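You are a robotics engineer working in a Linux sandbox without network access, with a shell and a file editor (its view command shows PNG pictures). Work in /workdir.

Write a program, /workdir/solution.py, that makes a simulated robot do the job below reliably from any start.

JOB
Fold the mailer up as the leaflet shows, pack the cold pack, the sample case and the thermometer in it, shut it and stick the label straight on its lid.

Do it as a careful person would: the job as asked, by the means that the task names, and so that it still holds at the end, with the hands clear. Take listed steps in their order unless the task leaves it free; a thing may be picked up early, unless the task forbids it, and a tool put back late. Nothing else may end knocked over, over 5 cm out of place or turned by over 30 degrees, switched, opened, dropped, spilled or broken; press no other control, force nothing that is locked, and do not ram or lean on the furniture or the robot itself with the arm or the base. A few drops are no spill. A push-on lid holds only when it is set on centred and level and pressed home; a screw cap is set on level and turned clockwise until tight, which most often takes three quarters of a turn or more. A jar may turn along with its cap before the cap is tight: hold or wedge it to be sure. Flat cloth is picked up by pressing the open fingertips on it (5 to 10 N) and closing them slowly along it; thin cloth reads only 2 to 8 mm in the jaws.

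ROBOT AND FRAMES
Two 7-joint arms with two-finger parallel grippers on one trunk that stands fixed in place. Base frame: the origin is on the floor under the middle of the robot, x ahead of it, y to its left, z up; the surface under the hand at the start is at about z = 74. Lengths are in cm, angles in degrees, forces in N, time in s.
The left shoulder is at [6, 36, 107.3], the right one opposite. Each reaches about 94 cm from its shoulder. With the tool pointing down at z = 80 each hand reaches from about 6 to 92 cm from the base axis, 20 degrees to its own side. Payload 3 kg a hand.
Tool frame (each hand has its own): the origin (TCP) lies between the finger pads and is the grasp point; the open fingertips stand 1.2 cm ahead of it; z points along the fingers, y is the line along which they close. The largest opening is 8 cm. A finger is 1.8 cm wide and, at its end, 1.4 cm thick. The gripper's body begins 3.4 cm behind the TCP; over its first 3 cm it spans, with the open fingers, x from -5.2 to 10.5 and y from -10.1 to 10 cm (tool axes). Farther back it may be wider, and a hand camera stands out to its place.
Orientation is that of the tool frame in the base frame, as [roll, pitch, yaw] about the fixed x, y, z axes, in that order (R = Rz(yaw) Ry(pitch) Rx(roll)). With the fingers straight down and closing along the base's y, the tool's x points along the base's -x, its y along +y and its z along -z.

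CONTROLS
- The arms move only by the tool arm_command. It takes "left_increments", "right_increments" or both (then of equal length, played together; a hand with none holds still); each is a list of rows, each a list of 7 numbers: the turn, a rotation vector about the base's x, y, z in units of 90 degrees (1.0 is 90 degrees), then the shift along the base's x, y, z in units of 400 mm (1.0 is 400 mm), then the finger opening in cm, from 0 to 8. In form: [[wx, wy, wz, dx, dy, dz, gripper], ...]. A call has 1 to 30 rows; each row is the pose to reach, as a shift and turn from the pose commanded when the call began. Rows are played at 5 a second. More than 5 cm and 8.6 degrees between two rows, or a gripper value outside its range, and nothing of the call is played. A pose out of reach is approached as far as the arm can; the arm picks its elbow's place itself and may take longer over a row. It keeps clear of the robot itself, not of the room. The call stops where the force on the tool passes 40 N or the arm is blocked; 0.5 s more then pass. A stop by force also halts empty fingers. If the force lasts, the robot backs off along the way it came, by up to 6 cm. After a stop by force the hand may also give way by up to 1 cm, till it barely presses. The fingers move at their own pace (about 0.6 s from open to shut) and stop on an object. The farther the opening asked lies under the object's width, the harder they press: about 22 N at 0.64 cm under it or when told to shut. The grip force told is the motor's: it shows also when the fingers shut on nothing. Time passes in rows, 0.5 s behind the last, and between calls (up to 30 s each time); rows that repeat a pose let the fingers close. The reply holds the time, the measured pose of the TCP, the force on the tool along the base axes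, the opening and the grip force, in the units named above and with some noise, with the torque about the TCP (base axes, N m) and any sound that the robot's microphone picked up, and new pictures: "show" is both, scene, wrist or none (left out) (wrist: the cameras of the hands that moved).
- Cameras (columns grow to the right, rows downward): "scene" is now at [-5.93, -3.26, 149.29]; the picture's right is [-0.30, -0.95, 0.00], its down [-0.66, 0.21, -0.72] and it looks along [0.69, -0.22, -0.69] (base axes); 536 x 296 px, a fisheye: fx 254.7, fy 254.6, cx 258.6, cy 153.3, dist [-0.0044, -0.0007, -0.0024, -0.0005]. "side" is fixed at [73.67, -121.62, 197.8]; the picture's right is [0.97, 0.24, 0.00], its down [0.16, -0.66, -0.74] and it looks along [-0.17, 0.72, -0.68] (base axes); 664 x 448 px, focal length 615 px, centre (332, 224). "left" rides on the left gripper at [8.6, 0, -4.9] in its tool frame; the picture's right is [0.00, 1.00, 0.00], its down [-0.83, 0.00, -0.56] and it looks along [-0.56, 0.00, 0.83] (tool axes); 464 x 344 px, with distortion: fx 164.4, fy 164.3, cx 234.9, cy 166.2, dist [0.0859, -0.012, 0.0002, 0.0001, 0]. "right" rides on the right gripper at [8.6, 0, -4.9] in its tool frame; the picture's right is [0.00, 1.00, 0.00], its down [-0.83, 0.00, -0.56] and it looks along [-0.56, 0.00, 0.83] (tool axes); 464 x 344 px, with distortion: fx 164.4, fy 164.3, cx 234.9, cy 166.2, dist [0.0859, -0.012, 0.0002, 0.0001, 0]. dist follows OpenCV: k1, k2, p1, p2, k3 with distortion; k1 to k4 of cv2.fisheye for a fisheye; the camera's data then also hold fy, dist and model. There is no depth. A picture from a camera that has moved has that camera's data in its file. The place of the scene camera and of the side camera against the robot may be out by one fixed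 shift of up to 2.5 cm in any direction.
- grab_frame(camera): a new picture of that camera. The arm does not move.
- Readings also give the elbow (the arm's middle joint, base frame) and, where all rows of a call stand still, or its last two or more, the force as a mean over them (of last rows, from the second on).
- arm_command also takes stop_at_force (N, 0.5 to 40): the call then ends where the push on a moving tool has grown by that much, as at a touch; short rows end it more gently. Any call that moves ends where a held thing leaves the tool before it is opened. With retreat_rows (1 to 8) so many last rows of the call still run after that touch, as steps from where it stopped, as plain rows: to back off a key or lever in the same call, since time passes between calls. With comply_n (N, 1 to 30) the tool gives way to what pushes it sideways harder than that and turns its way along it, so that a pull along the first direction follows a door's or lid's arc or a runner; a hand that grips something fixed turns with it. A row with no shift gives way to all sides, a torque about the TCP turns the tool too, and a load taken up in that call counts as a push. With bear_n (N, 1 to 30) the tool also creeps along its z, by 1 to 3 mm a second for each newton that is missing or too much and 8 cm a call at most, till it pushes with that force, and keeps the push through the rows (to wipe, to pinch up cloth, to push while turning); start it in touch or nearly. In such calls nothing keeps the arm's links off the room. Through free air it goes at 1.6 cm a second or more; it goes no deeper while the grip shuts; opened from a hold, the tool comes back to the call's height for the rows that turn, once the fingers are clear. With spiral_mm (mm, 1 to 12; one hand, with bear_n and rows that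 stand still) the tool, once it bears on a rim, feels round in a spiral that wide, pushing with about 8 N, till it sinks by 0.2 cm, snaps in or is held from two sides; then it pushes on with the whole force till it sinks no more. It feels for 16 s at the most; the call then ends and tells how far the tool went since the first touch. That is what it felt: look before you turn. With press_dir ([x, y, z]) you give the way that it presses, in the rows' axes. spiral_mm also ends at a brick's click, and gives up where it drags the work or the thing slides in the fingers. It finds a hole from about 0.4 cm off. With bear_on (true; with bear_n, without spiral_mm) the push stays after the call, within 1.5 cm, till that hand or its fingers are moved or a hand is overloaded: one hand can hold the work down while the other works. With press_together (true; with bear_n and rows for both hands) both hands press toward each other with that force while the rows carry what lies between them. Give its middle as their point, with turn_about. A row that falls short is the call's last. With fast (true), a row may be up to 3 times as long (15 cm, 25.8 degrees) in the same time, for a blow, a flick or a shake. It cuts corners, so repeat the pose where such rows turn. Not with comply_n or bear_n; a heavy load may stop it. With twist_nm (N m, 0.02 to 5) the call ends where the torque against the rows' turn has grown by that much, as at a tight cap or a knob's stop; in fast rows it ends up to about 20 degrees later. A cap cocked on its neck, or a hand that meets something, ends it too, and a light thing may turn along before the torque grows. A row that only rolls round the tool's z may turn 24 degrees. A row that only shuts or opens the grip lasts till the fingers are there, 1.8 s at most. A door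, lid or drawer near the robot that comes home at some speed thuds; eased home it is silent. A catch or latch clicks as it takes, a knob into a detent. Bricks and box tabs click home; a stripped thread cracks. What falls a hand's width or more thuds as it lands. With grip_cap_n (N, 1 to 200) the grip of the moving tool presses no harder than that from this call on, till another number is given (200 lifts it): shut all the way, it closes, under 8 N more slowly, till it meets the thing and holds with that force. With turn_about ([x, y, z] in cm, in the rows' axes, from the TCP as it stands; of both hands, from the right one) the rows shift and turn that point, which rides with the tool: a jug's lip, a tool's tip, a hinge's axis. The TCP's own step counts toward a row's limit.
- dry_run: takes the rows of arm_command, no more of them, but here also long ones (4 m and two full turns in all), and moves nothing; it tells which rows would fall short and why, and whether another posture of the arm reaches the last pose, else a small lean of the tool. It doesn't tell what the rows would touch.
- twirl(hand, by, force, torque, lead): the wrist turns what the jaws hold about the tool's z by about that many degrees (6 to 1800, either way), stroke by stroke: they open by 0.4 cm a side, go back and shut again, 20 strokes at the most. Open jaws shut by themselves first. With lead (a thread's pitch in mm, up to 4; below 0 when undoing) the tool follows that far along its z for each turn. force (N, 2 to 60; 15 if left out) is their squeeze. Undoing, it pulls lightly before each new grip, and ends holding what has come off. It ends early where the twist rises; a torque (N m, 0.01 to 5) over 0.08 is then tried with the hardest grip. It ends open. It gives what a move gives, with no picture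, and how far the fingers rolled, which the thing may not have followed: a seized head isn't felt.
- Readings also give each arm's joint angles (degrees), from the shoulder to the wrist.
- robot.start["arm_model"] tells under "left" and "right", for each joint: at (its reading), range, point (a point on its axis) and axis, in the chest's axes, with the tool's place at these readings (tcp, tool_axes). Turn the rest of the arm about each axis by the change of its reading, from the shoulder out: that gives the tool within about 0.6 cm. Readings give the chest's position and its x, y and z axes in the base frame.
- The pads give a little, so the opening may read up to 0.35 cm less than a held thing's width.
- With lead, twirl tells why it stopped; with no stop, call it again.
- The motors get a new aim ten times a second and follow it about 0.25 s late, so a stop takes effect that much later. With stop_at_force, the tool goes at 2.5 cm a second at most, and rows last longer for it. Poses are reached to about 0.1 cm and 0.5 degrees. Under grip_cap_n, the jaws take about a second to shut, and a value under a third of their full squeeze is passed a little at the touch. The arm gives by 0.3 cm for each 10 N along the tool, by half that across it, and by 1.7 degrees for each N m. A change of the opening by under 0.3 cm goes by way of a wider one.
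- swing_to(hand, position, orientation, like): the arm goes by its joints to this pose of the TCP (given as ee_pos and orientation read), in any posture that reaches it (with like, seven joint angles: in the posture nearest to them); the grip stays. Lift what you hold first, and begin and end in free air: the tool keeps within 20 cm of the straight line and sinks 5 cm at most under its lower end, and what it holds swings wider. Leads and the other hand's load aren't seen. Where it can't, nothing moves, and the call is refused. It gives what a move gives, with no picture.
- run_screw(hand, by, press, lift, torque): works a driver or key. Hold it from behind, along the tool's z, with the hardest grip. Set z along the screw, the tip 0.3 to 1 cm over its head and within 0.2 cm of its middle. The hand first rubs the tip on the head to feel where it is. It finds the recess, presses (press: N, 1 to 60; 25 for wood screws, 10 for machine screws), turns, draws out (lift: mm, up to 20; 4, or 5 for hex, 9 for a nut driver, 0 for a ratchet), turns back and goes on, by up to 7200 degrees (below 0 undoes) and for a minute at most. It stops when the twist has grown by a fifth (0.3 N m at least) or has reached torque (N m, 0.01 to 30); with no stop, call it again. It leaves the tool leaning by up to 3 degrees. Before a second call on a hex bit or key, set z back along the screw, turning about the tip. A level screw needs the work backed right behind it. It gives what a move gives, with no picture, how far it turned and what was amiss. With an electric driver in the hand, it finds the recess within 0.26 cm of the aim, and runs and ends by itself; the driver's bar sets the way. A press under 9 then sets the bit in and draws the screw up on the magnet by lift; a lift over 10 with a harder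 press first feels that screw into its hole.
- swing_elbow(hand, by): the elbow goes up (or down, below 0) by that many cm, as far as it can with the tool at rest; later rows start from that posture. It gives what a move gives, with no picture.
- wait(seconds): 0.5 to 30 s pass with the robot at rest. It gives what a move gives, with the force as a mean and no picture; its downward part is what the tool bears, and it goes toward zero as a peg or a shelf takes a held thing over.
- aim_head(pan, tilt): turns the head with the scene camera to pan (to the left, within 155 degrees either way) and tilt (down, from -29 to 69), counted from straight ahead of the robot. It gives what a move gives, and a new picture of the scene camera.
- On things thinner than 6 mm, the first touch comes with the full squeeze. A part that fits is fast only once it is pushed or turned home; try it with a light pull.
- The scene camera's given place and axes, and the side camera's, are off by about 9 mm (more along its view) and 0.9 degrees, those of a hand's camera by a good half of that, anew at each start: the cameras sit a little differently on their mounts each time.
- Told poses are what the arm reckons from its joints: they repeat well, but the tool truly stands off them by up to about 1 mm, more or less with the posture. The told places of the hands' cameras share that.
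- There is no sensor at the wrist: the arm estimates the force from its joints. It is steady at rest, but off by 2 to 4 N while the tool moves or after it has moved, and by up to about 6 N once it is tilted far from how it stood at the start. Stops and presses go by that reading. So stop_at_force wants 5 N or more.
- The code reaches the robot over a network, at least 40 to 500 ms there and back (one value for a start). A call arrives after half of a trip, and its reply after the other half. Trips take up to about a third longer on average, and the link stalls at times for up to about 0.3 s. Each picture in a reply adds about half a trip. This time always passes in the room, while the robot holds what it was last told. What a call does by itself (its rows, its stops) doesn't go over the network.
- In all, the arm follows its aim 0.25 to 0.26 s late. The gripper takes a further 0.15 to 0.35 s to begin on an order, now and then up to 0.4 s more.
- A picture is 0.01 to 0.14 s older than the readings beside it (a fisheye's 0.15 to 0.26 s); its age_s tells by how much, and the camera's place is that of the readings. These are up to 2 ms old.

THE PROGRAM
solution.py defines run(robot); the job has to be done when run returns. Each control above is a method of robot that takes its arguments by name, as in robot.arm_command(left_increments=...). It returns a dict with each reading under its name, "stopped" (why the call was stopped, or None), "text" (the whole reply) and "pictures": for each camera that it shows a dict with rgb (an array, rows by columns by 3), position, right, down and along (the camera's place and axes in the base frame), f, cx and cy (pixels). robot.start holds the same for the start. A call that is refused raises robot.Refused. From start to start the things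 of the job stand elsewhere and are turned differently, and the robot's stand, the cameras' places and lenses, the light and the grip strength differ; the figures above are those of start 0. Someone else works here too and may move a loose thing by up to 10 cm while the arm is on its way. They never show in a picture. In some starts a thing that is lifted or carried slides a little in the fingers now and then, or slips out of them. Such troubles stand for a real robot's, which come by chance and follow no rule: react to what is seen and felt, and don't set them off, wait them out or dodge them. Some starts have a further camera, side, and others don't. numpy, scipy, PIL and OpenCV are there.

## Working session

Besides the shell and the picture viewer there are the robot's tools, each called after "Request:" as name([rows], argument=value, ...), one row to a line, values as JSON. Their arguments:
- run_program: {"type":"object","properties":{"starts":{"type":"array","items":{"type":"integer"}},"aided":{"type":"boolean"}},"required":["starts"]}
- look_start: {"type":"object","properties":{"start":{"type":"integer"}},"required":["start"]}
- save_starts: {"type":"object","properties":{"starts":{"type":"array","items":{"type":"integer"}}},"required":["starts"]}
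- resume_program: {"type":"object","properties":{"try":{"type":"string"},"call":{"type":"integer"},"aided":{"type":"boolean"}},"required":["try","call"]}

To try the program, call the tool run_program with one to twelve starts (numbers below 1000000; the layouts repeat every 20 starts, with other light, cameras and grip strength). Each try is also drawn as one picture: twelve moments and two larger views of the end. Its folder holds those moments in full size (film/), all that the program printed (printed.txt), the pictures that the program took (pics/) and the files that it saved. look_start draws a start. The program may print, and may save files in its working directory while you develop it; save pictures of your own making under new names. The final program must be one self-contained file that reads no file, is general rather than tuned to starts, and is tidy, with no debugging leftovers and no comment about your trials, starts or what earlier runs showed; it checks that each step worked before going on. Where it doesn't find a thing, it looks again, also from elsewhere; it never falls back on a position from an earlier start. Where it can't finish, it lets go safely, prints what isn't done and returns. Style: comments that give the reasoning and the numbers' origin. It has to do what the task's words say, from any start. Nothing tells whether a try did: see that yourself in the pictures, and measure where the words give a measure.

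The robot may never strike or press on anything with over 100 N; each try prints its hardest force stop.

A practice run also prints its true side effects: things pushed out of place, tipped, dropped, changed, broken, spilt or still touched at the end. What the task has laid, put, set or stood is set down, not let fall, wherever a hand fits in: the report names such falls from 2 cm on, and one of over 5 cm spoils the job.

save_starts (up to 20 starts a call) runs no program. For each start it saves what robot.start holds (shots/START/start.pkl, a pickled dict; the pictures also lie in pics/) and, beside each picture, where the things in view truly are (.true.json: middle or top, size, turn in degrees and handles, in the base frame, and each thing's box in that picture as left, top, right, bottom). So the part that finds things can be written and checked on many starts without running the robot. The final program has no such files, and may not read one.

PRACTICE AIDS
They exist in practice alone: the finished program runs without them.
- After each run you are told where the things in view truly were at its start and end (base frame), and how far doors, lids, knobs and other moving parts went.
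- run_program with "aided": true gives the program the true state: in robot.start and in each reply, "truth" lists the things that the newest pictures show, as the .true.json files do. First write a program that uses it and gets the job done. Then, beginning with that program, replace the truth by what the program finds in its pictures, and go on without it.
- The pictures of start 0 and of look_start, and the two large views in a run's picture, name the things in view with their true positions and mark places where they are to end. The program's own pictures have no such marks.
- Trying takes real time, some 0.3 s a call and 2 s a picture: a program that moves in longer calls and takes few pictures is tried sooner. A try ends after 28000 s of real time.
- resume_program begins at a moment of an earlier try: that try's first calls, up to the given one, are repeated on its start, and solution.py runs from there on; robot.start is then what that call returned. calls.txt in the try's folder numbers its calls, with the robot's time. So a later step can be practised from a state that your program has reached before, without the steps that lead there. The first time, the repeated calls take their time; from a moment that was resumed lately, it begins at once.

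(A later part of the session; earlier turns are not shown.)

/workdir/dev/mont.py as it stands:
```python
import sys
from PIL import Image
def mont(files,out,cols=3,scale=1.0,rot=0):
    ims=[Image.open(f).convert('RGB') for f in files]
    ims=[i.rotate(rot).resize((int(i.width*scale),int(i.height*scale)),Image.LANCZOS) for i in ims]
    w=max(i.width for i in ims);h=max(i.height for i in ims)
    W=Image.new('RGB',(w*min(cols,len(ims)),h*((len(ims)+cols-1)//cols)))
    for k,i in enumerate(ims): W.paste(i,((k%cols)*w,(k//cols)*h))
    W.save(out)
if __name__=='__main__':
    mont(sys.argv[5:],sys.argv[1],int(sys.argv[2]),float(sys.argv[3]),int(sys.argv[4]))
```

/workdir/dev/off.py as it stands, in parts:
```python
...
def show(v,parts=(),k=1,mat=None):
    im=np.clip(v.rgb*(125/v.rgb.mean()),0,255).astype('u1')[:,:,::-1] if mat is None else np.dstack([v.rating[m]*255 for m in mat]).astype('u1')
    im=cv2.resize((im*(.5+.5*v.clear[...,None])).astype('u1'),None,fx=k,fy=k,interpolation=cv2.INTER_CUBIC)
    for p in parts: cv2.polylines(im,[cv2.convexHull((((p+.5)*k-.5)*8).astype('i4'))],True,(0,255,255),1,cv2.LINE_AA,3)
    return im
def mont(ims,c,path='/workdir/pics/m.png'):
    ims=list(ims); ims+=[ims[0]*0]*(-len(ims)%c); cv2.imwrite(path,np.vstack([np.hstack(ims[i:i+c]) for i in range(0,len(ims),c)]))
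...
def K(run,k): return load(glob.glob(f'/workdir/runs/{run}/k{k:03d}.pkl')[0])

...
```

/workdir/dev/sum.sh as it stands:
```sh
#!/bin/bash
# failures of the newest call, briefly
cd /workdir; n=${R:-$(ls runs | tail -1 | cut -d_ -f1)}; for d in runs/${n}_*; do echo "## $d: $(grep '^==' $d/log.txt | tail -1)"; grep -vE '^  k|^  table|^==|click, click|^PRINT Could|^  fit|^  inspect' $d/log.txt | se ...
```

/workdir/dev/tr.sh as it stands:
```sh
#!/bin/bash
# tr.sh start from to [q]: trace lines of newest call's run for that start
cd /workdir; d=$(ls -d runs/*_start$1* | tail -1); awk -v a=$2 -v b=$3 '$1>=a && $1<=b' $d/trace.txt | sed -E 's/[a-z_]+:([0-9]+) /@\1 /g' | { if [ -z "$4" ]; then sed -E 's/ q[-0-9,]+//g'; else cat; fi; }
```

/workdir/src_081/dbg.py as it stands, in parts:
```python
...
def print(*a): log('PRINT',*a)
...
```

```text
truly, at the start (base frame, cm): mailer middle [43.9, 5.8, 74.1], turned -85.0 degrees; cold pack middle [42.1, 35.6, 74.9], turned 172.0 degrees; mailer inside top [44.3, 5.8, 74.3], turned -85.0 degrees; sample case middle [30.3, 25.2, 75.0], turned 161.0 degrees; thermometer middle [52.5, 39.3, 74.8], turned -133.0 degrees; label middle [47.6, -39.2, 81.5], turned -97.0 degrees; mailer left inner wall middle [42.0, 26.1, 74.1], turned to 0.0 degrees (shut 90.0, open 0.0); mailer left back ear middle [52.1, 19.5, 74.1], turned to 0.0 degrees (shut 90.0, open 0.0); mailer left wall top middle [42.4, 22.7, 74.1], turned to 0.0 degrees (shut 90.0, open 0.0); mailer leaflet middle [84.6, 0.0, 87.3], turned -90.0 degrees; mailer left lid wing middle [61.8, 19.0, 74.1], turned to 0.0 degrees (shut 90.0, open 0.0); mailer left outer wall middle [42.7, 19.3, 74.1], turned to 0.0 degrees (shut 90.0, open 0.0); mailer right lid wing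 middle [63.9, -4.0, 74.1], turned to 0.0 degrees (shut 90.0, open 0.0); mailer right back ear middle [54.4, -6.1, 74.1], turned to 0.0 degrees (shut 90.0, open 0.0); mailer lid middle [62.8, 7.5, 74.1], turned to -0.0 degrees (shut 90.0, open 0.0); mailer tuck flap middle [71.7, 8.3, 74.1], turned to -0.0 degrees (shut 90.0, open 0.0)
truly, at the end (base frame, cm): mailer middle [41.6, -2.7, 79.4], turned -93.0 degrees; cold pack middle [48.1, 40.6, 74.9], turned -129.0 degrees; mailer inside top [41.9, -2.7, 79.2], turned -93.0 degrees; sample case middle [60.1, 31.1, 75.0], turned 124.0 degrees; thermometer middle [54.2, 41.0, 74.8], turned -136.0 degrees; label middle [47.6, -39.2, 81.5], turned -97.0 degrees; mailer right front ear middle [38.4, -15.4, 87.5], turned to -0.0 degrees (shut 90.0, open 0.0); mailer right inner wall middle [40.7, -23.1, 79.4], turned to -0.0 degrees (shut 90.0, open 0.0); mailer left front ear middle [39.5, 10.3, 87.5], turned to 0.0 degrees (shut 90.0, open 0.0); mailer right wall top middle [40.8, -19.7, 79.4], turned to -0.0 degrees (shut 90.0, open 0.0); label feeder middle [51.1, -39.6, 77.7], turned -97.0 degrees; mailer left inner wall middle [42.6, 17.7, 79.5], turned to -0.1 degrees (shut 90.0, open 0.0); mailer right outer wall middle [41.0, -16.2, 79.4], turned to 0.0 degrees (shut 90.0, open 0.0); mailer left wall top middle [42.4, 14.3, 79.5], turned to -0.1 degrees (shut 90.0, open 0.0); mailer left outer wall middle [42.2, 10.8, 79.4], turned to 0.6 degrees (shut 90.0, open 0.0); mailer right back ear middle [47.7, -15.8, 74.2], turned to 0.2 degrees (shut 90.0, open 0.0)
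truly, parts that move: mailer left inner wall turns from 90 (shut) to 0 (open) degrees: 0 at the start, -0.1 to 0 on the way, -0.1 at the end; mailer left back ear turns from 90 (shut) to 0 (open) degrees: 0 at the start, 0 to 0.5 on the way, 0.4 at the end; mailer left wall top turns from 90 (shut) to 0 (open) degrees: 0 at the start, -0.1 to 0 on the way, -0.1 at the end; mailer left lid wing turns from 90 (shut) to 0 (open) degrees: 0 at the start, 0 to 0.9 on the way, 0.9 at the end; mailer left outer wall turns from 90 (shut) to 0 (open) degrees: 0 at the start, -1 to 0.7 on the way, 0.6 at the end; mailer right lid wing turns from 90 (shut) to 0 (open) degrees: 0 at the start, 0 to 0.3 on the way, 0.3 at the end; mailer right back ear turns from 90 (shut) to 0 (open) degrees: 0 at the start, 0 to 0.2 on the way, 0.2 at the end; mailer lid turns from 90 (shut) to 0 (open) degrees: -0 at the start, -0 to 4.5 on the way, 0.7 at the end

start 74: the program ran to its end; ended at 1040 s after 637 calls; force stops 0; side effects: none; picture: runs/086_start74/film.png
truly, at the start (base frame, cm): mailer middle [47.9, 1.3, 74.1], turned -91.0 degrees; cold pack middle [53.4, 35.4, 74.9], turned -168.0 degrees; mailer inside top [48.3, 1.3, 74.3], turned -91.0 degrees; sample case middle [60.3, 22.5, 75.0], turned -105.0 degrees; thermometer middle [62.5, 43.3, 74.8], turned 110.0 degrees; label middle [47.3, -37.3, 81.5], turned -74.0 degrees; mailer right wall top middle [47.4, -15.7, 74.1], turned to 0.0 degrees (shut 90.0, open 0.0); mailer right inner wall middle [47.4, -19.1, 74.1], turned to 0.0 degrees (shut 90.0, open 0.0); mailer right back ear middle [57.0, -11.8, 74.1], turned to 0.0 degrees (shut 90.0, open 0.0); mailer right outer wall middle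 [47.5, -12.2, 74.1], turned to 0.0 degrees (shut 90.0, open 0.0); mailer left inner wall middle [48.4, 21.7, 74.1], turned to 0.0 degrees (shut 90.0, open 0.0); label feeder middle [50.7, -36.3, 77.7], turned -74.0 degrees; mailer left wall top middle [48.3, 18.3, 74.1], turned to 0.0 degrees (shut 90.0, open 0.0); mailer right lid wing middle [66.7, -10.8, 74.1], turned to 0.0 degrees (shut 90.0, open 0.0); mailer right front ear middle [38.1, -11.3, 74.1], turned to -0.0 degrees (shut 90.0, open 0.0); mailer left front ear middle [38.8, 14.4, 74.1], turned to -0.0 degrees (shut 90.0, open 0.0)
truly, at the end (base frame, cm): mailer middle [47.8, -3.2, 74.1], turned -88.0 degrees; cold pack middle [48.4, -8.1, 75.2], turned -88.0 degrees; mailer inside top [48.2, -3.2, 74.3], turned -88.0 degrees; label middle [47.5, -4.7, 80.4], turned -87.0 degrees; label feeder middle [50.8, -36.3, 77.7], turned -74.0 degrees; mailer right wall top middle [48.1, -13.2, 80.5], turned to 87.7 degrees (shut 90.0, open 0.0); mailer right outer wall middle [48.1, -13.6, 77.3], turned to 89.5 degrees (shut 90.0, open 0.0); mailer right front ear middle [44.2, -13.3, 77.4], turned to 89.5 degrees (shut 90.0, open 0.0); mailer right lid wing middle [48.3, -12.4, 77.9], turned to 90.8 degrees (shut 90.0, open 0.0); mailer right inner wall middle [48.1, -12.8, 77.4], turned to 91.6 degrees (shut 90.0, open 0.0); mailer left wall top middle [47.5, 6.8, 80.5], turned to 85.5 degrees (shut 90.0, open 0.0); mailer left outer wall middle [47.4, 7.1, 77.3], turned to 89.6 degrees (shut 90.0, open 0.0); mailer left front ear middle [43.6, 6.7, 77.4], turned to 89.5 degrees (shut 90.0, open 0.0); mailer left inner wall middle [47.5, 6.4, 77.4], turned to 93.9 degrees (shut 90.0, open 0.0); mailer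 lid middle [48.1, -3.2, 80.2], turned to 93.7 degrees (shut 90.0, open 0.0); mailer tuck flap middle [41.8, -3.4, 77.2], turned to 85.5 degrees (shut 90.0, open 0.0)
truly, parts that move: mailer right wall top turns from 90 (shut) to 0 (open) degrees: 0 at the start, 0 to 98.7 on the way, 87.7 at the end; mailer right inner wall turns from 90 (shut) to 0 (open) degrees: 0 at the start, 0 to 113.9 on the way, 91.6 at the end; mailer right back ear turns from 90 (shut) to 0 (open) degrees: 0 at the start, 0 to 163.4 on the way, 89.5 at the end; mailer right outer wall turns from 90 (shut) to 0 (open) degrees: 0 at the start, -0.8 to 90.5 on the way, 89.5 at the end; mailer left inner wall turns from 90 (shut) to 0 (open) degrees: 0 at the start, 0 to 111 on the way, 93.9 at the end; mailer left wall top turns from 90 (shut) to 0 (open) degrees: 0 at the start, 0 to 99.1 on the way, 85.5 at the end; mailer right lid wing turns from 90 (shut) to 0 (open) degrees: 0 at the start, 0 to 171 on the way, 90.8 at the end; mailer right front ear turns from 90 (shut) to 0 (open) degrees: -0 at the start, -0 to 172 on the way, 89.5 at the end

start 75: the program ran to its end; ended at 1207 s after 600 calls; force stops 1, the hardest at 40 N; side effects: none; picture: runs/086_start75/film.png
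truly, at the start (base frame, cm): mailer middle [43.1, 4.5, 74.1], turned -105.0 degrees; cold pack middle [59.8, 37.4, 74.9], turned 39.0 degrees; mailer inside top [43.5, 4.4, 74.3], turned -105.0 degrees; sample case middle [64.6, 23.7, 75.0], turned -110.0 degrees; thermometer middle [41.9, 34.2, 74.8], turned -122.0 degrees; label middle [47.5, -34.5, 81.5], turned -84.0 degrees; mailer right back ear middle [49.0, -10.4, 74.1], turned to 0.0 degrees (shut 90.0, open 0.0); mailer back wall middle [52.3, 2.1, 74.1], turned to -0.0 degrees (shut 90.0, open 0.0); mailer right outer wall middle [39.7, -8.6, 74.1], turned to 0.0 degrees (shut 90.0, open 0.0); mailer right wall top middle [38.8, -12.0, 74.1], turned to 0.0 degrees (shut 90.0, open 0.0); mailer right lid wing middle [58.6, -11.5, 74.1], turned to 0.0 degrees (shut 90.0, open 0.0); mailer lid middle [61.4, -0.3, 74.1], turned to -0.0 degrees (shut 90.0, open 0.0); mailer right inner wall middle [37.9, -15.3, 74.1], turned to 0.0 degrees (shut 90.0, open 0.0); mailer right front ear middle [30.7, -5.6, 74.1], turned to -0.0 degrees (shut 90.0, open 0.0); mailer front wall middle [33.9, 6.9, 74.1], turned to 0.0 degrees (shut 90.0, open 0.0); mailer left back ear middle [55.4, 14.5, 74.1], turned to 0.0 degrees (shut 90.0, open 0.0)
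truly, at the end (base frame, cm): mailer middle [48.0, -3.7, 74.1], turned -89.0 degrees; cold pack middle [48.7, -8.6, 75.2], turned 91.0 degrees; mailer inside top [48.4, -3.7, 74.3], turned -89.0 degrees; sample case middle [48.2, 0.7, 75.3], turned 91.0 degrees; thermometer middle [48.2, -4.0, 75.1], turned -88.0 degrees; label middle [47.6, -5.3, 80.4], turned -89.0 degrees; label feeder middle [51.0, -34.1, 77.7], turned -84.0 degrees; mailer right wall top middle [48.1, -13.7, 80.5], turned to 87.6 degrees (shut 90.0, open 0.0); mailer right outer wall middle [48.1, -14.1, 77.3], turned to 89.5 degrees (shut 90.0, open 0.0); mailer right front ear middle [44.2, -13.8, 77.4], turned to 89.6 degrees (shut 90.0, open 0.0); mailer right lid wing middle [48.3, -13.0, 77.9], turned to 89.1 degrees (shut 90.0, open 0.0); mailer right inner wall middle [48.1, -13.4, 77.4], turned to 91.7 degrees (shut 90.0, open 0.0); mailer right back ear middle [51.7, -13.7, 77.2], turned to 89.6 degrees (shut 90.0, open 0.0); mailer left wall top middle [47.9, 6.3, 80.5], turned to 83.7 degrees (shut 90.0, open 0.0); mailer left outer wall middle [47.9, 6.6, 77.3], turned to 89.6 degrees (shut 90.0, open 0.0); mailer lid middle [48.3, -3.7, 80.2], turned to 93.4 degrees (shut 90.0, open 0.0)
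truly, parts that move: mailer right back ear turns from 90 (shut) to 0 (open) degrees: 0 at the start, 0 to 163.3 on the way, 89.6 at the end; mailer back wall turns from 90 (shut) to 0 (open) degrees: -0 at the start, -0 to 136.3 on the way, 88.7 at the end; mailer right outer wall turns from 90 (shut) to 0 (open) degrees: 0 at the start, -1 to 90.5 on the way, 89.5 at the end; mailer right wall top turns from 90 (shut) to 0 (open) degrees: 0 at the start, -0.1 to 98.4 on the way, 87.6 at the end; mailer right lid wing turns from 90 (shut) to 0 (open) degrees: 0 at the start, 0 to 168.6 on the way, 89.1 at the end; mailer lid turns from 90 (shut) to 0 (open) degrees: -0 at the start, -1.3 to 93.4 on the way, 93.4 at the end; mailer right inner wall turns from 90 (shut) to 0 (open) degrees: 0 at the start, 0 to 114.6 on the way, 91.7 at the end; mailer right front ear turns from 90 (shut) to 0 (open) degrees: -0 at the start, -0 to 171.8 on the way, 89.6 at the end
```

```bash
cd /workdir && H=8 W=200 dev/sum.sh
```

```text
## runs/086_start60: == 13 pack the thermometer call 594 t=1015
   TEXT 384 lock_side:1522 roll_flap:1424 stopped in row 13 (right hand): the held thing left the tool
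   TEXT 385 lock_side:1522 roll_flap:1424 stopped in row 4 (right hand): the held thing left the tool
   TEXT 393 lock_side:1522 roll_flap:1424 stopped in row 3 (right hand): the held thing left the tool
   TEXT 495 pack:1694 leave_table:1592 stopped in row 4 (left hand): the held thing left the tool
FAIL Failed('the thermometer is not in the fingers') pack:1696 feel_item:1626
  truth BW=86 FW=87 LBE=90 LFE=90 LIW=93 LOW=90 LWT=86 RBE=90 RFE=90 RIW=90 ROW=90 RWT=89 [47.9, -2.9, 74.1] -90.0
FAIL Failed('the thermometer is not in the fingers') pack:1691 pick:1621 feel_item:1626
  truth BW=86 FW=87 LBE=90 LFE=90 LIW=93 LOW=90 LWT=86 RBE=90 RFE=90 RIW=90 ROW=90 RWT=89 [50.9, -2.4, 74.1] -84.0
## runs/086_start61: == 20 take the hands away call 617 t=1217
## runs/086_start62: == 20 take the hands away call 652 t=1284
   TEXT 379 lock_side:1522 roll_flap:1424 stopped (right hand): the held thing left the tool
   TEXT 380 lock_side:1522 roll_flap:1424 stopped in row 1 (right hand): the held thing left the tool
   TEXT 381 lock_side:1522 roll_flap:1424 stopped (right hand): the held thing left the tool
## runs/086_start63: == 20 take the hands away call 697 t=1384
## runs/086_start65: == 20 take the hands away call 645 t=1175
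   TEXT 464 pack:1697 approach:1180 heard: thud | stopped in row 9 (left hand): the held thing left the tool
FAIL Failed('the thermometer is not in the fingers') pack:1696 feel_item:1626
  truth BW=86 FW=88 LBE=90 LFE=90 LIW=94 LOW=90 LWT=85 RBE=90 RFE=90 RIW=90 ROW=90 RWT=89 [47.8, -2.1, 74.1] -90.0
## runs/086_start67: == 20 take the hands away call 637 t=1105
## runs/086_start68: == 20 take the hands away call 637 t=1095
   TEXT 377 roll_flap:1425 seat_tabs:1463 stopped in row 4 (right hand): the held thing left the tool
## runs/086_start71: == 20 take the hands away call 618 t=1128
   TEXT 70 lift_front_wall:1324 stopped in row 2 (left hand): the force on the tool passed its limit at 40 N 
   TEXT 322 lock_side:1522 roll_flap:1424 stopped (right hand): the held thing left the tool
FAIL Failed('the fingers met nothing') pack:1691 pick:1614 draw_out:1605 press:707
  truth BW=86 FW=87 LBE=90 LFE=90 LIW=93 LOW=90 LWT=86 RBE=90 RFE=90 RIW=88 ROW=90 RWT=91 [47.7, -3.2, 74.1] -90.0
## runs/086_start72: == 20 take the hands away call 626 t=1132
## runs/086_start73: == 4 fold the left ears call 261 t=402
FAIL Failed('the mailer is not clearly in sight') fold_left_ears:1484 hold_for:1252 take_front:1206 approach:1177 watch:1161
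  truth BW=54 FW=55 [41.6, -2.7, 79.4] -93.0
FAIL Failed('the mailer is not clearly in sight') fold_left_ears:1484 hold_for:1252 take_front:1206 approach:1177 watch:1161
  truth BW=54 FW=55 [41.6, -2.7, 79.4] -93.0
FAIL Failed('the mailer is not clearly in sight') fold_left_ears:1484 hold_for:1252 take_front:1206 approach:1177 watch:1161
  truth BW=54 FW=55 [41.6, -2.7, 79.4] -93.0
FAIL Failed('the mailer is not clearly in sight') fold_left_ears:1484 hold_for:1252 take_front:1206 approach:1177 watch:1161
  truth BW=54 FW=55 [41.6, -2.7, 79.4] -93.0
## runs/086_start74: == 20 take the hands away call 633 t=1035
   TEXT 243 roll_flap:1425 seat_tabs:1463 stopped in row 3 (left hand): the held thing left the tool
   TEXT 350 roll_flap:1425 seat_tabs:1463 stopped in row 4 (right hand): the held thing left the tool
   TEXT 417 pack:1694 leave_table:1592 stopped in row 4 (left hand): the held thing left the tool
FAIL Failed('the sample case is not in the fingers') pack:1696 feel_item:1626
  truth BW=86 FW=87 LBE=90 LFE=90 LIW=93 LOW=90 LWT=86 RBE=90 RFE=90 RIW=90 ROW=90 RWT=89 [48.0, -3.1, 74.1] -90.0
## runs/086_start75: == 20 take the hands away call 596 t=1200
   TEXT 67 lift_front_wall:1324 stopped in row 2 (left hand): the force on the tool passed its limit at 40 N 
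03:30:07
```

```bash
cd /workdir && sed -n '/^== 13/,$p' runs/086_start60/log.txt | cut -c1-200 | awk '!/ item /||!s[$1]++' | head -60; dev/tr.sh 60 488 530 | cut -c1-90; ls runs/086_start60/fail*
```

```text
== 13 pack the thermometer call 485 t=858
  k60r 0.97 48,-3,-90 err -0.2,-0.0,-0.1
  k61 item 0.74 61,29,-15 err -0.0,-0.1,-5.0
  k62 item 0.96 61,29,-12 err 0.1,0.2,-2.1
   TEXT 495 pack:1694 leave_table:1592 stopped in row 4 (left hand): the held thing left the tool; the commanded pose is now the measured one
FAIL Failed('the thermometer is not in the fingers') pack:1696 feel_item:1626
  truth BW=86 FW=87 LBE=90 LFE=90 LIW=93 LOW=90 LWT=86 RBE=90 RFE=90 RIW=90 ROW=90 RWT=89 [47.9, -2.9, 74.1] -90.0
PRINT Could not pack the thermometer: the thermometer is not in the fingers.
== 13 pack the thermometer call 506 t=888
  k63r 0.97 48,-3,-90 err -0.1,-0.1,-0.2
  k65 item 0.48 62,30,-59 err 0.2,0.5,35.1
  k66 item 0.37 62,29,-81 err 0.3,-0.7,12.6
  k67 item 0.00 60,29,-90 err -1.4,-0.6,4.0
  k68 item 0.46 61,30,-59 err -0.4,0.7,34.8
  k69 item 0.80 62,30,-58 err 0.8,0.2,35.7
  k70 item 0.29 62,30,-42 err 0.3,0.1,51.7
  k71 item 0.48 62,30,-59 err 0.2,0.5,35.1
  k72 item 0.50 61,30,-59 err -0.1,0.2,35.5
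  k73 item 0.67 60,30,-61 err -1.3,0.2,32.9
  k74 item 0.48 61,30,-59 err -0.4,0.7,35.2
  k75 item 0.80 62,30,-57 err 0.8,0.1,36.5
FAIL Failed('the thermometer is not in the fingers') pack:1691 pick:1621 feel_item:1626
  truth BW=86 FW=87 LBE=90 LFE=90 LIW=93 LOW=90 LWT=86 RBE=90 RFE=90 RIW=90 ROW=90 RWT=89 [50.9, -2.4, 74.1] -84.0
PRINT Could not pack the thermometer: the thermometer is not in the fingers.
== 13 pack the thermometer call 555 t=958
  k76r 0.97 51,-2,-85 err -0.0,-0.1,-0.6
  k77 item 0.43 62,29,-41 err 0.6,-0.1,21.9
  k78 item 0.50 61,29,-57 err -0.1,0.2,6.2
  k79 item 0.80 61,30,-59 err -0.3,0.6,4.1
  k80 item 0.37 62,30,-56 err 0.4,0.9,6.6
  k81 item 0.41 62,29,-73 err 0.5,-0.1,-10.3
  k82 item 0.50 61,30,-57 err -0.1,0.2,6.1
  k83 item 0.82 61,30,-58 err -0.3,0.6,4.7
FAIL Failed('the thermometer is not in the fingers') pack:1691 pick:1621 feel_item:1626
  truth BW=86 FW=87 LBE=90 LFE=90 LIW=93 LOW=90 LWT=86 RBE=90 RFE=90 RIW=90 ROW=90 RWT=89 [50.9, -2.4, 74.1] -84.0
PRINT Could not pack the thermometer: the thermometer is not in the fingers.
== 13 pack the thermometer call 594 t=1015
  k84r 0.97 51,-2,-84 err -0.0,-0.0,-0.5
  k85 item 0.44 62,30,-75 err 0.5,-0.1,-20.8
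  k86 item 0.50 61,30,-58 err -0.2,0.2,-3.9
  k87 item 0.00 58,28,-90 err -3.2,-2.0,-36.0
  k88 item 0.52 62,30,-58 err 0.3,-0.5,-4.3
  k89 item 0.75 62,30,-58 err 0.6,0.0,-3.5
  k90 item 0.36 63,31,-74 err 1.6,0.6,-19.6
  k91 item 0.50 62,30,-48 err 0.7,-0.3,6.0
  k92 item 0.50 61,30,-58 err -0.3,0.1,-4.1
   TEXT 616 pick:1615 reach_item:1581 stopped in row 2 (left hand): the force on the tool passed its limit at 40 N (the readings are from after the stop); the commanded pose is now the measured one
FAIL Failed('the arm stopped: stopped in row 2 (left hand): the force on the tool passed its limit at 40 N (the readings are from after the stop); the commanded pose is now the measured one') pack:169
  truth BW=86 FW=87 LBE=90 LFE=90 LIW=93 LOW=90 LWT=86 L=3 RBE=90 RFE=90 RIW=90 ROW=90 RWT=89 [49.2, -6.2, 74.1] -92.0
PRINT Could not pack the thermometer: the arm stopped: stopped in row 2 (left hand): the force on the tool passed its limit at 40 N (the readings are from after the stop); the commanded pose is now th
PRINT Not done: pack the thermometer, fold the right wing, fold the tuck, fold the left wing, shut the lid, lay the label on, press the label on, take the hands away.
489 @1615 @1581 l:61.00,28.72,91.20 f1,-1,0 o8.0 r:45.16,-21.95,99.15 f3,-1,0 o8.0
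490 @1615 @1581 l:60.97,28.72,81.71 f1,-2,-1 o8.0 r:45.17,-21.95,99.15 f2,-0,0 o8.0
492 @1691 @1618 l:60.95,28.90,75.73 f-0,-2,0 o5.41 r:45.16,-21.94,99.15 f1,-1,1 o8.0
493 @1691 @1619 l:60.98,28.98,75.77 f-0,-3,-0 o3.14 r:45.16,-21.94,99.15 f1,-1,1 o8.0
494 @1694 @1591 l:60.96,29.00,79.19 f-0,-1,-0 o3.14 r:45.15,-21.94,99.15 f0,-1,0 o8.0
495 @1694 @1592 l:60.94,28.98,87.25 f2,-2,1 o0.0 r:45.16,-21.93,99.15 f2,-1,1 o8.0
496 @1694 @1592 l:60.94,28.98,87.26 f2,-2,1 o0.0 r:45.16,-21.94,99.15 f1,-1,1 o8.0
501 @1915 l:60.95,28.97,87.25 f1,-0,1 o0.0 r:49.87,-30.02,103.14 f0,0,-2 o8.0
502 @1915 l:60.97,28.99,87.23 f2,-0,0 o0.0 r:47.03,-30.95,103.15 f1,-1,-0 o8.0
503 @1913 l:60.95,28.95,94.21 f3,-2,-0 o0.0 r:47.04,-30.95,103.16 f1,0,0 o8.0
504 @1914 l:60.97,28.98,97.08 f1,-2,0 o0.0 r:47.05,-30.96,103.15 f1,-1,0 o8.0
505 @1915 l:50.01,31.01,103.05 f3,-1,1 o0.0 r:47.06,-30.96,103.13 f2,-1,0 o8.0
506 @1915 l:47.05,31.02,103.23 f2,-2,-1 o0.0 r:47.02,-30.95,103.17 f-0,-0,2 o8.0
507 @1686 @1157 l:47.03,31.01,103.22 f2,-2,-1 o0.0 r:45.13,-21.89,99.08 f3,-1,0 o8.0
509 @1677 @1671 l:46.87,-3.04,101.59 f2,-2,2 o7.97 r:45.13,-21.90,99.09 f0,-1,0 o8.0
511 @1690 @935 l:48.34,30.04,103.38 f2,-2,2 o7.97 r:45.15,-21.85,99.09 f1,-1,-0 o8.0
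513 @1690 @935 l:62.32,38.06,103.46 f1,-3,3 o7.97 r:45.18,-21.90,99.11 f-1,-1,1 o8.0
515 @1690 @935 l:46.33,16.04,103.40 f2,-0,3 o7.97 r:45.22,-21.85,99.11 f0,-1,0 o8.0
517 @1690 @935 l:66.30,21.98,103.37 f1,-2,2 o7.97 r:45.18,-21.90,99.12 f1,-2,1 o8.0
519 @1690 @935 l:48.29,-0.01,103.38 f2,0,2 o7.97 r:45.19,-21.88,99.12 f1,0,-1 o8.0
521 @1615 @1581 l:61.79,29.50,91.19 f0,-2,0 o7.97 r:45.18,-21.86,99.12 f1,-2,-1 o8.0
522 @1615 @1581 l:61.82,29.50,81.76 f3,-2,1 o7.97 r:45.19,-21.90,99.12 f2,-1,-2 o8.0
524 @1583 @1592 l:61.76,29.52,91.14 f2,-2,0 o7.97 r:45.20,-21.88,99.11 f1,-1,-2 o8.0
525 @1584 @935 l:48.33,29.96,103.44 f1,-2,1 o7.97 r:45.19,-21.88,99.12 f2,-1,-1 o8.0
527 @1584 @935 l:62.31,38.03,103.43 f1,-2,2 o7.97 r:45.16,-21.91,99.10 f1,-0,-1 o8.0
529 @1584 @935 l:46.31,16.05,103.41 f2,-1,2 o7.97 r:45.18,-21.88,99.09 f1,-0,-1 o8.0
runs/086_start60/fail496_side.png
runs/086_start60/fail497_scene.png
runs/086_start60/fail498_left.png
runs/086_start60/fail499_right.png
runs/086_start60/fail538_side.png
runs/086_start60/fail539_scene.png
runs/086_start60/fail540_left.png
runs/086_start60/fail541_right.png
runs/086_start60/fail577_side.png
runs/086_start60/fail578_scene.png
runs/086_start60/fail579_left.png
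runs/086_start60/fail580_right.png
runs/086_start60/fail616_side.png
runs/086_start60/fail617_scene.png
runs/086_start60/fail618_left.png
runs/086_start60/fail619_right.png
```

```bash
cd /workdir && cat > dev/v.py <<'E'
from off import *
ims=[]
for k in (62,65,69,70,77,80):
    v=K('086_start60',k); print(k,v.T.get('thermometer'))
    ims.append(show(v))
mont(ims,3)
E
cd dev; python3 v.py; cd ..; for s in 65 74; do n=$(grep -m1 "pack.*left the tool" runs/086_start$s/log.txt | awk '{print $2}'); dev/tr.sh $s $((n-6)) $n | cut -c1-70; done;  n=$(grep -m1 "pack.*left the tool" runs/081_start14/log.txt | awk '{print $2}'); awk -v a=$((n-6)) -v b=$n '$1>=a && $1<=b' runs/081_start14/trace.txt | cut -c1-90
```

```text
62 {'name': 'thermometer', 'centre': [60.9, 28.8, 74.8], 'size': [3.2, 7.0, 1.6], 'yaw': 170.0, 'tilt': 0, 'foot_top_z': [74.0, 75.6]}
65 {'name': 'thermometer', 'centre': [61.4, 29.6, 75.6], 'size': [3.2, 7.0, 1.6], 'yaw': 86.0, 'tilt': 90, 'foot_top_z': [74.0, 77.2]}
69 {'name': 'thermometer', 'centre': [61.4, 29.6, 75.6], 'size': [3.2, 7.0, 1.6], 'yaw': 86.0, 'tilt': 90, 'foot_top_z': [74.0, 77.2]}
70 {'name': 'thermometer', 'centre': [61.4, 29.6, 75.6], 'size': [3.2, 7.0, 1.6], 'yaw': 86.0, 'tilt': 90, 'foot_top_z': [74.0, 77.2]}
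77 {'name': 'thermometer', 'centre': [61.5, 29.3, 75.6], 'size': [3.2, 7.0, 1.6], 'yaw': -63.0, 'tilt': 90, 'foot_top_z': [74.0, 77.2]}
80 {'name': 'thermometer', 'centre': [61.5, 29.3, 75.6], 'size': [3.2, 7.0, 1.6], 'yaw': -63.0, 'tilt': 90, 'foot_top_z': [74.0, 77.2]}
459 @1691 @1618 l:73.10,39.03,75.71 f-1,1,-0 o5.39 r:44.91,-21.01,99.1
460 @1691 @1619 l:73.08,39.02,75.70 f-0,-0,1 o3.15 r:44.91,-21.00,99.1
461 @1694 @1591 l:72.97,39.00,79.12 f-1,-1,-0 o3.15 r:44.91,-21.01,99.
462 @1694 @1592 l:72.99,36.48,87.15 f-1,1,0 o3.15 r:44.91,-21.01,99.14
464 @1697 @1180 l:52.19,28.82,87.29 f-1,-1,1 o0.0 r:44.82,-21.02,99.23
411 @1615 @1581 l:65.29,29.03,91.15 f-0,1,0 o8.0 r:45.12,-21.96,99.11 
412 @1615 @1581 l:65.19,29.02,81.60 f2,1,-2 o8.0 r:45.12,-21.98,99.11 
414 @1691 @1618 l:65.32,28.91,75.65 f3,1,-0 o7.4 r:45.11,-21.97,99.11 
415 @1691 @1619 l:65.31,28.92,75.62 f3,-0,-1 o5.14 r:45.12,-21.97,99.1
416 @1694 @1591 l:65.29,28.98,79.20 f3,0,-1 o5.14 r:45.14,-21.96,99.09
417 @1694 @1592 l:65.29,28.92,87.25 f1,-1,-0 o0.0 r:45.12,-21.96,99.11
391 pack:1674 pick:1601 l:65.31,28.97,75.65 f1,1,1 o7.36 q4,114,-5,27,-184 r:45.14,-21.98,
392 pack:1674 pick:1602 l:65.27,28.98,75.63 f1,2,-0 o5.15 q4,114,-5,27,-184 r:45.14,-21.98
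393 pack:1677 leave_table:1574 l:65.25,28.92,79.13 f1,-1,-1 o5.15 q3,116,-4,30,-185 r:45.1
394 pack:1677 leave_table:1575 l:65.24,28.98,87.18 f2,-1,-1 o5.15 q5,117,-4,39,-185 r:45.1
396 pack:1680 approach:1171 l:43.41,24.35,87.18 f2,-0,-0 o0.0 q0,155,-20,32,37 r:45.14,-21
```

View /workdir/pics/m.png

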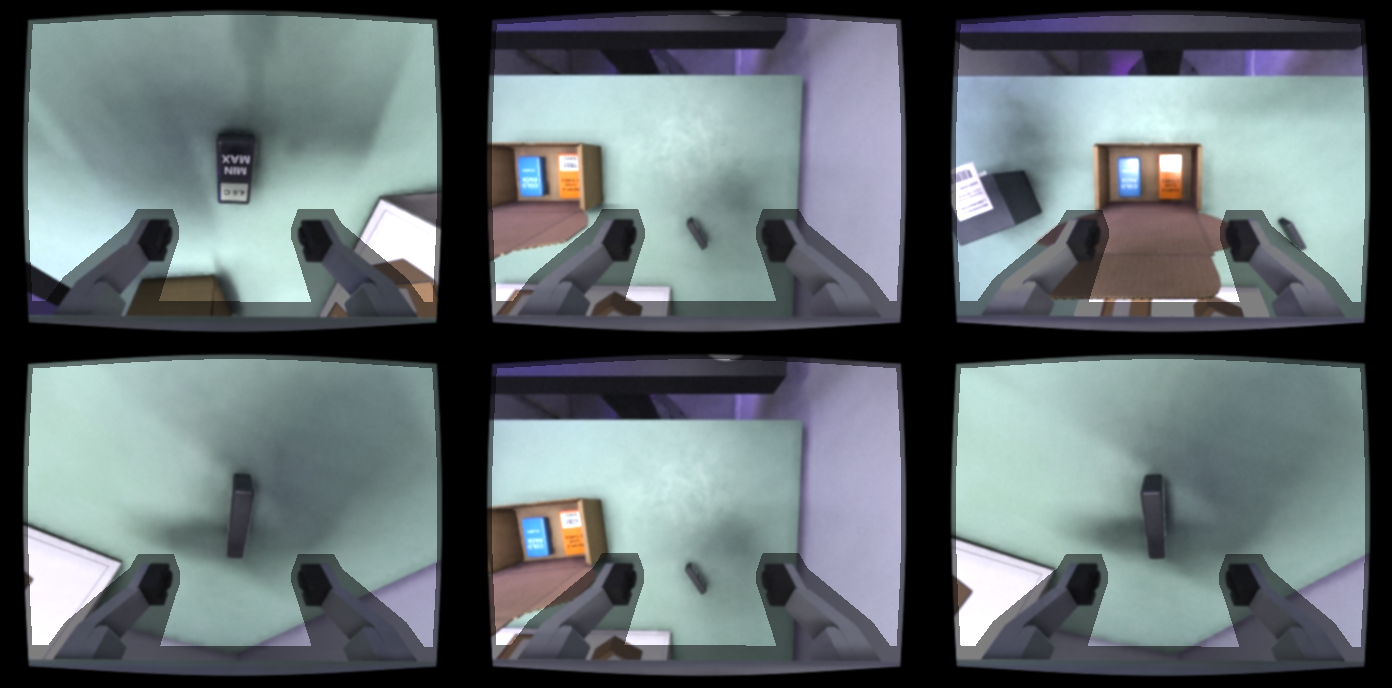

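```bash
cd /workdir && cut -c1-200 runs/086_start73/log.txt | awk '!/ item /||!s[$1]++' | head -44; n=$(grep -m1 "== 4" runs/086_start73/log.txt | awk '{print $(NF-1)}'); dev/tr.sh 73 $((n-8)) $((n+6)) q | sed -E 's/l:.* r:/r:/'; for p in "086_start60 493 495" "086_start65 460 464" "086_start74 415 417" "081_start14 392 396"; do set -- $p; awk -v a=$2 -v b=$3 '$1>=a&&$1<=b{printf "%s ",$2}' runs/$1/calls.txt; echo; done
```

```text
== 0 find the things call 0 t=0
  k9 item 1.00 42,36,-8 err -0.1,-0.1,0.3
  k10 paper 0.96 48,-39,-97 err 0.2,-0.1,0.1
  table 25.5 75.5 53.5 23.0 label 47.8,-39.3,-96.9 mount -0.2,0.3,0.3,-0.0,-0.0,0.2 0.2,-0.2,0.1,0.1,-0.6,0.1
== 1 make room for the blank call 32 t=47
  k11 item 0.52 34,27,-106 err 3.2,2.0,-86.6
  k12 item 0.93 57,33,-56 err -0.2,-0.1,-0.1
  k13 item 1.00 57,33,-55 err -0.0,-0.1,0.7
== 2 fold the front wall call 64 t=119
  k14l 0.98 46,5,238 err -0.1,-0.3,0.1
  k15l 0.98 46,5,238 err -0.1,-0.3,0.2
  k16l 0.98 46,5,238 err 0.0,-0.3,0.4 F=35/35
== 3 fold the back wall call 148 t=225
  k17l 0.99 46,5,238 err 0.0,-0.3,0.3
  k18l 0.99 46,5,238 err 0.0,-0.3,0.3
  k19l 1.00 43,-3,-90 err -0.1,-0.2,0.3 F=82/81
  k20l 0.96 43,-3,-90 err -0.1,-0.1,0.3 B=55/54
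== 4 fold the left ears call 206 t=330
  k21l 0.34 48,-3,-90 err 6.4,-0.3,3.0 F=62/55
  k22l 0.28 48,-3,-90 err 6.4,-0.3,3.0
  k23l 0.66 48,-3,-90 err 6.4,-0.3,3.0
FAIL Failed('the mailer is not clearly in sight') fold_left_ears:1484 hold_for:1252 take_front:1206 approach:1177 watch:1161
  truth BW=54 FW=55 [41.6, -2.7, 79.4] -93.0
PRINT Could not fold the left ears: the mailer is not clearly in sight.
== 4 fold the left ears call 227 t=357
  k24l 0.34 48,-3,-90 err 6.4,-0.3,3.0
  k25l 0.28 48,-3,-90 err 6.4,-0.3,3.0
  k26l 0.65 48,-3,-90 err 6.4,-0.3,3.0
FAIL Failed('the mailer is not clearly in sight') fold_left_ears:1484 hold_for:1252 take_front:1206 approach:1177 watch:1161
  truth BW=54 FW=55 [41.6, -2.7, 79.4] -93.0
PRINT Could not fold the left ears: the mailer is not clearly in sight.
== 4 fold the left ears call 244 t=379
  k27l 0.35 48,-3,-90 err 6.4,-0.3,3.0
  k28l 0.27 48,-3,-90 err 6.4,-0.3,3.0
  k29l 0.65 48,-3,-90 err 6.4,-0.3,3.0
FAIL Failed('the mailer is not clearly in sight') fold_left_ears:1484 hold_for:1252 take_front:1206 approach:1177 watch:1161
  truth BW=54 FW=55 [41.6, -2.7, 79.4] -93.0
PRINT Could not fold the left ears: the mailer is not clearly in sight.
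== 4 fold the left ears call 261 t=402
  k30l 0.35 48,-3,-90 err 6.4,-0.3,3.0
  k31l 0.28 48,-3,-90 err 6.4,-0.3,3.0
  k32l 0.65 48,-3,-90 err 6.4,-0.3,3.0
FAIL Failed('the mailer is not clearly in sight') fold_left_ears:1484 hold_for:1252 take_front:1206 approach:1177 watch:1161
  truth BW=54 FW=55 [41.6, -2.7, 79.4] -93.0
199 @1359 @1245 r:35.96,-3.41,78.92 f2,0,1 o0.26 q-1,147,-34,12,-12
200 @1359 @1245 r:35.97,-3.42,78.92 f2,-0,0 o0.26 q-1,147,-34,12,-12
201 @1359 @1247 r:40.95,-3.46,79.29 f1,-2,0 o0.26 q2,142,-30,14,-20
202 @1359 @1248 r:40.95,-3.46,78.92 f2,1,0 o0.26 q1,142,-31,14,-20
203 @1361 @1235 r:42.46,-3.44,78.80 f1,1,1 o0.26 q20,132,-8,32,-46
204 @1361 @1235 r:44.12,-3.40,78.13 f1,-1,1 o0.26 q23,115,3,58,-58
205 @1361 @1235 r:42.53,-3.47,78.77 f3,-1,-1 o0.26 q19,132,-6,32,-47
206 @1361 @1235 r:40.44,-3.42,78.67 f4,-1,-1 o0.22 q-14,143,-46,8,-3
207 @1199 @1228 r:40.43,-3.40,78.69 f4,-2,-1 o4.03 q-15,143,-46,8,-3
208 @1199 @1229 r:38.93,-3.31,84.45 f3,-0,-2 o4.03 q-9,148,-39,15,-10
209 @1199 @1230 r:38.92,-3.28,87.18 f3,1,-1 o4.03 q-7,148,-34,19,-14
210 @1199 @1230 r:38.90,-3.25,91.17 f3,-1,-2 o4.03 q-6,149,-28,25,-20
211 @1252 @1204 r:39.20,-10.15,91.17 f3,1,0 o4.03 q-2,159,4,17,-56
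212 @1177 @1157 r:39.23,-10.15,91.17 f2,-0,-0 o4.03 q-2,159,4,17,-56
871.5 872.5 875.0 
842.5 843.5 845.2 845.3 848.1 
667.0 667.8 670.0 
705.1 706.0 707.6 707.8 715.0 
```

```bash
cd /workdir && for d in runs/08[016]_*; do echo -n "${d##*start}:"; sed -n '/^== 3/,/^== 5/p' $d/log.txt | grep -oE " [BF]=[0-9]+/[0-9]+" | sed -E 's/=[0-9]+\//=/' | tr -d '\n'; echo; done | column -c 200; python3 dev/mont.py pics/m.png 2 1 0 $(ls runs/086_start73/fail* | head -4)
```

```text
bash: column: command not found
```

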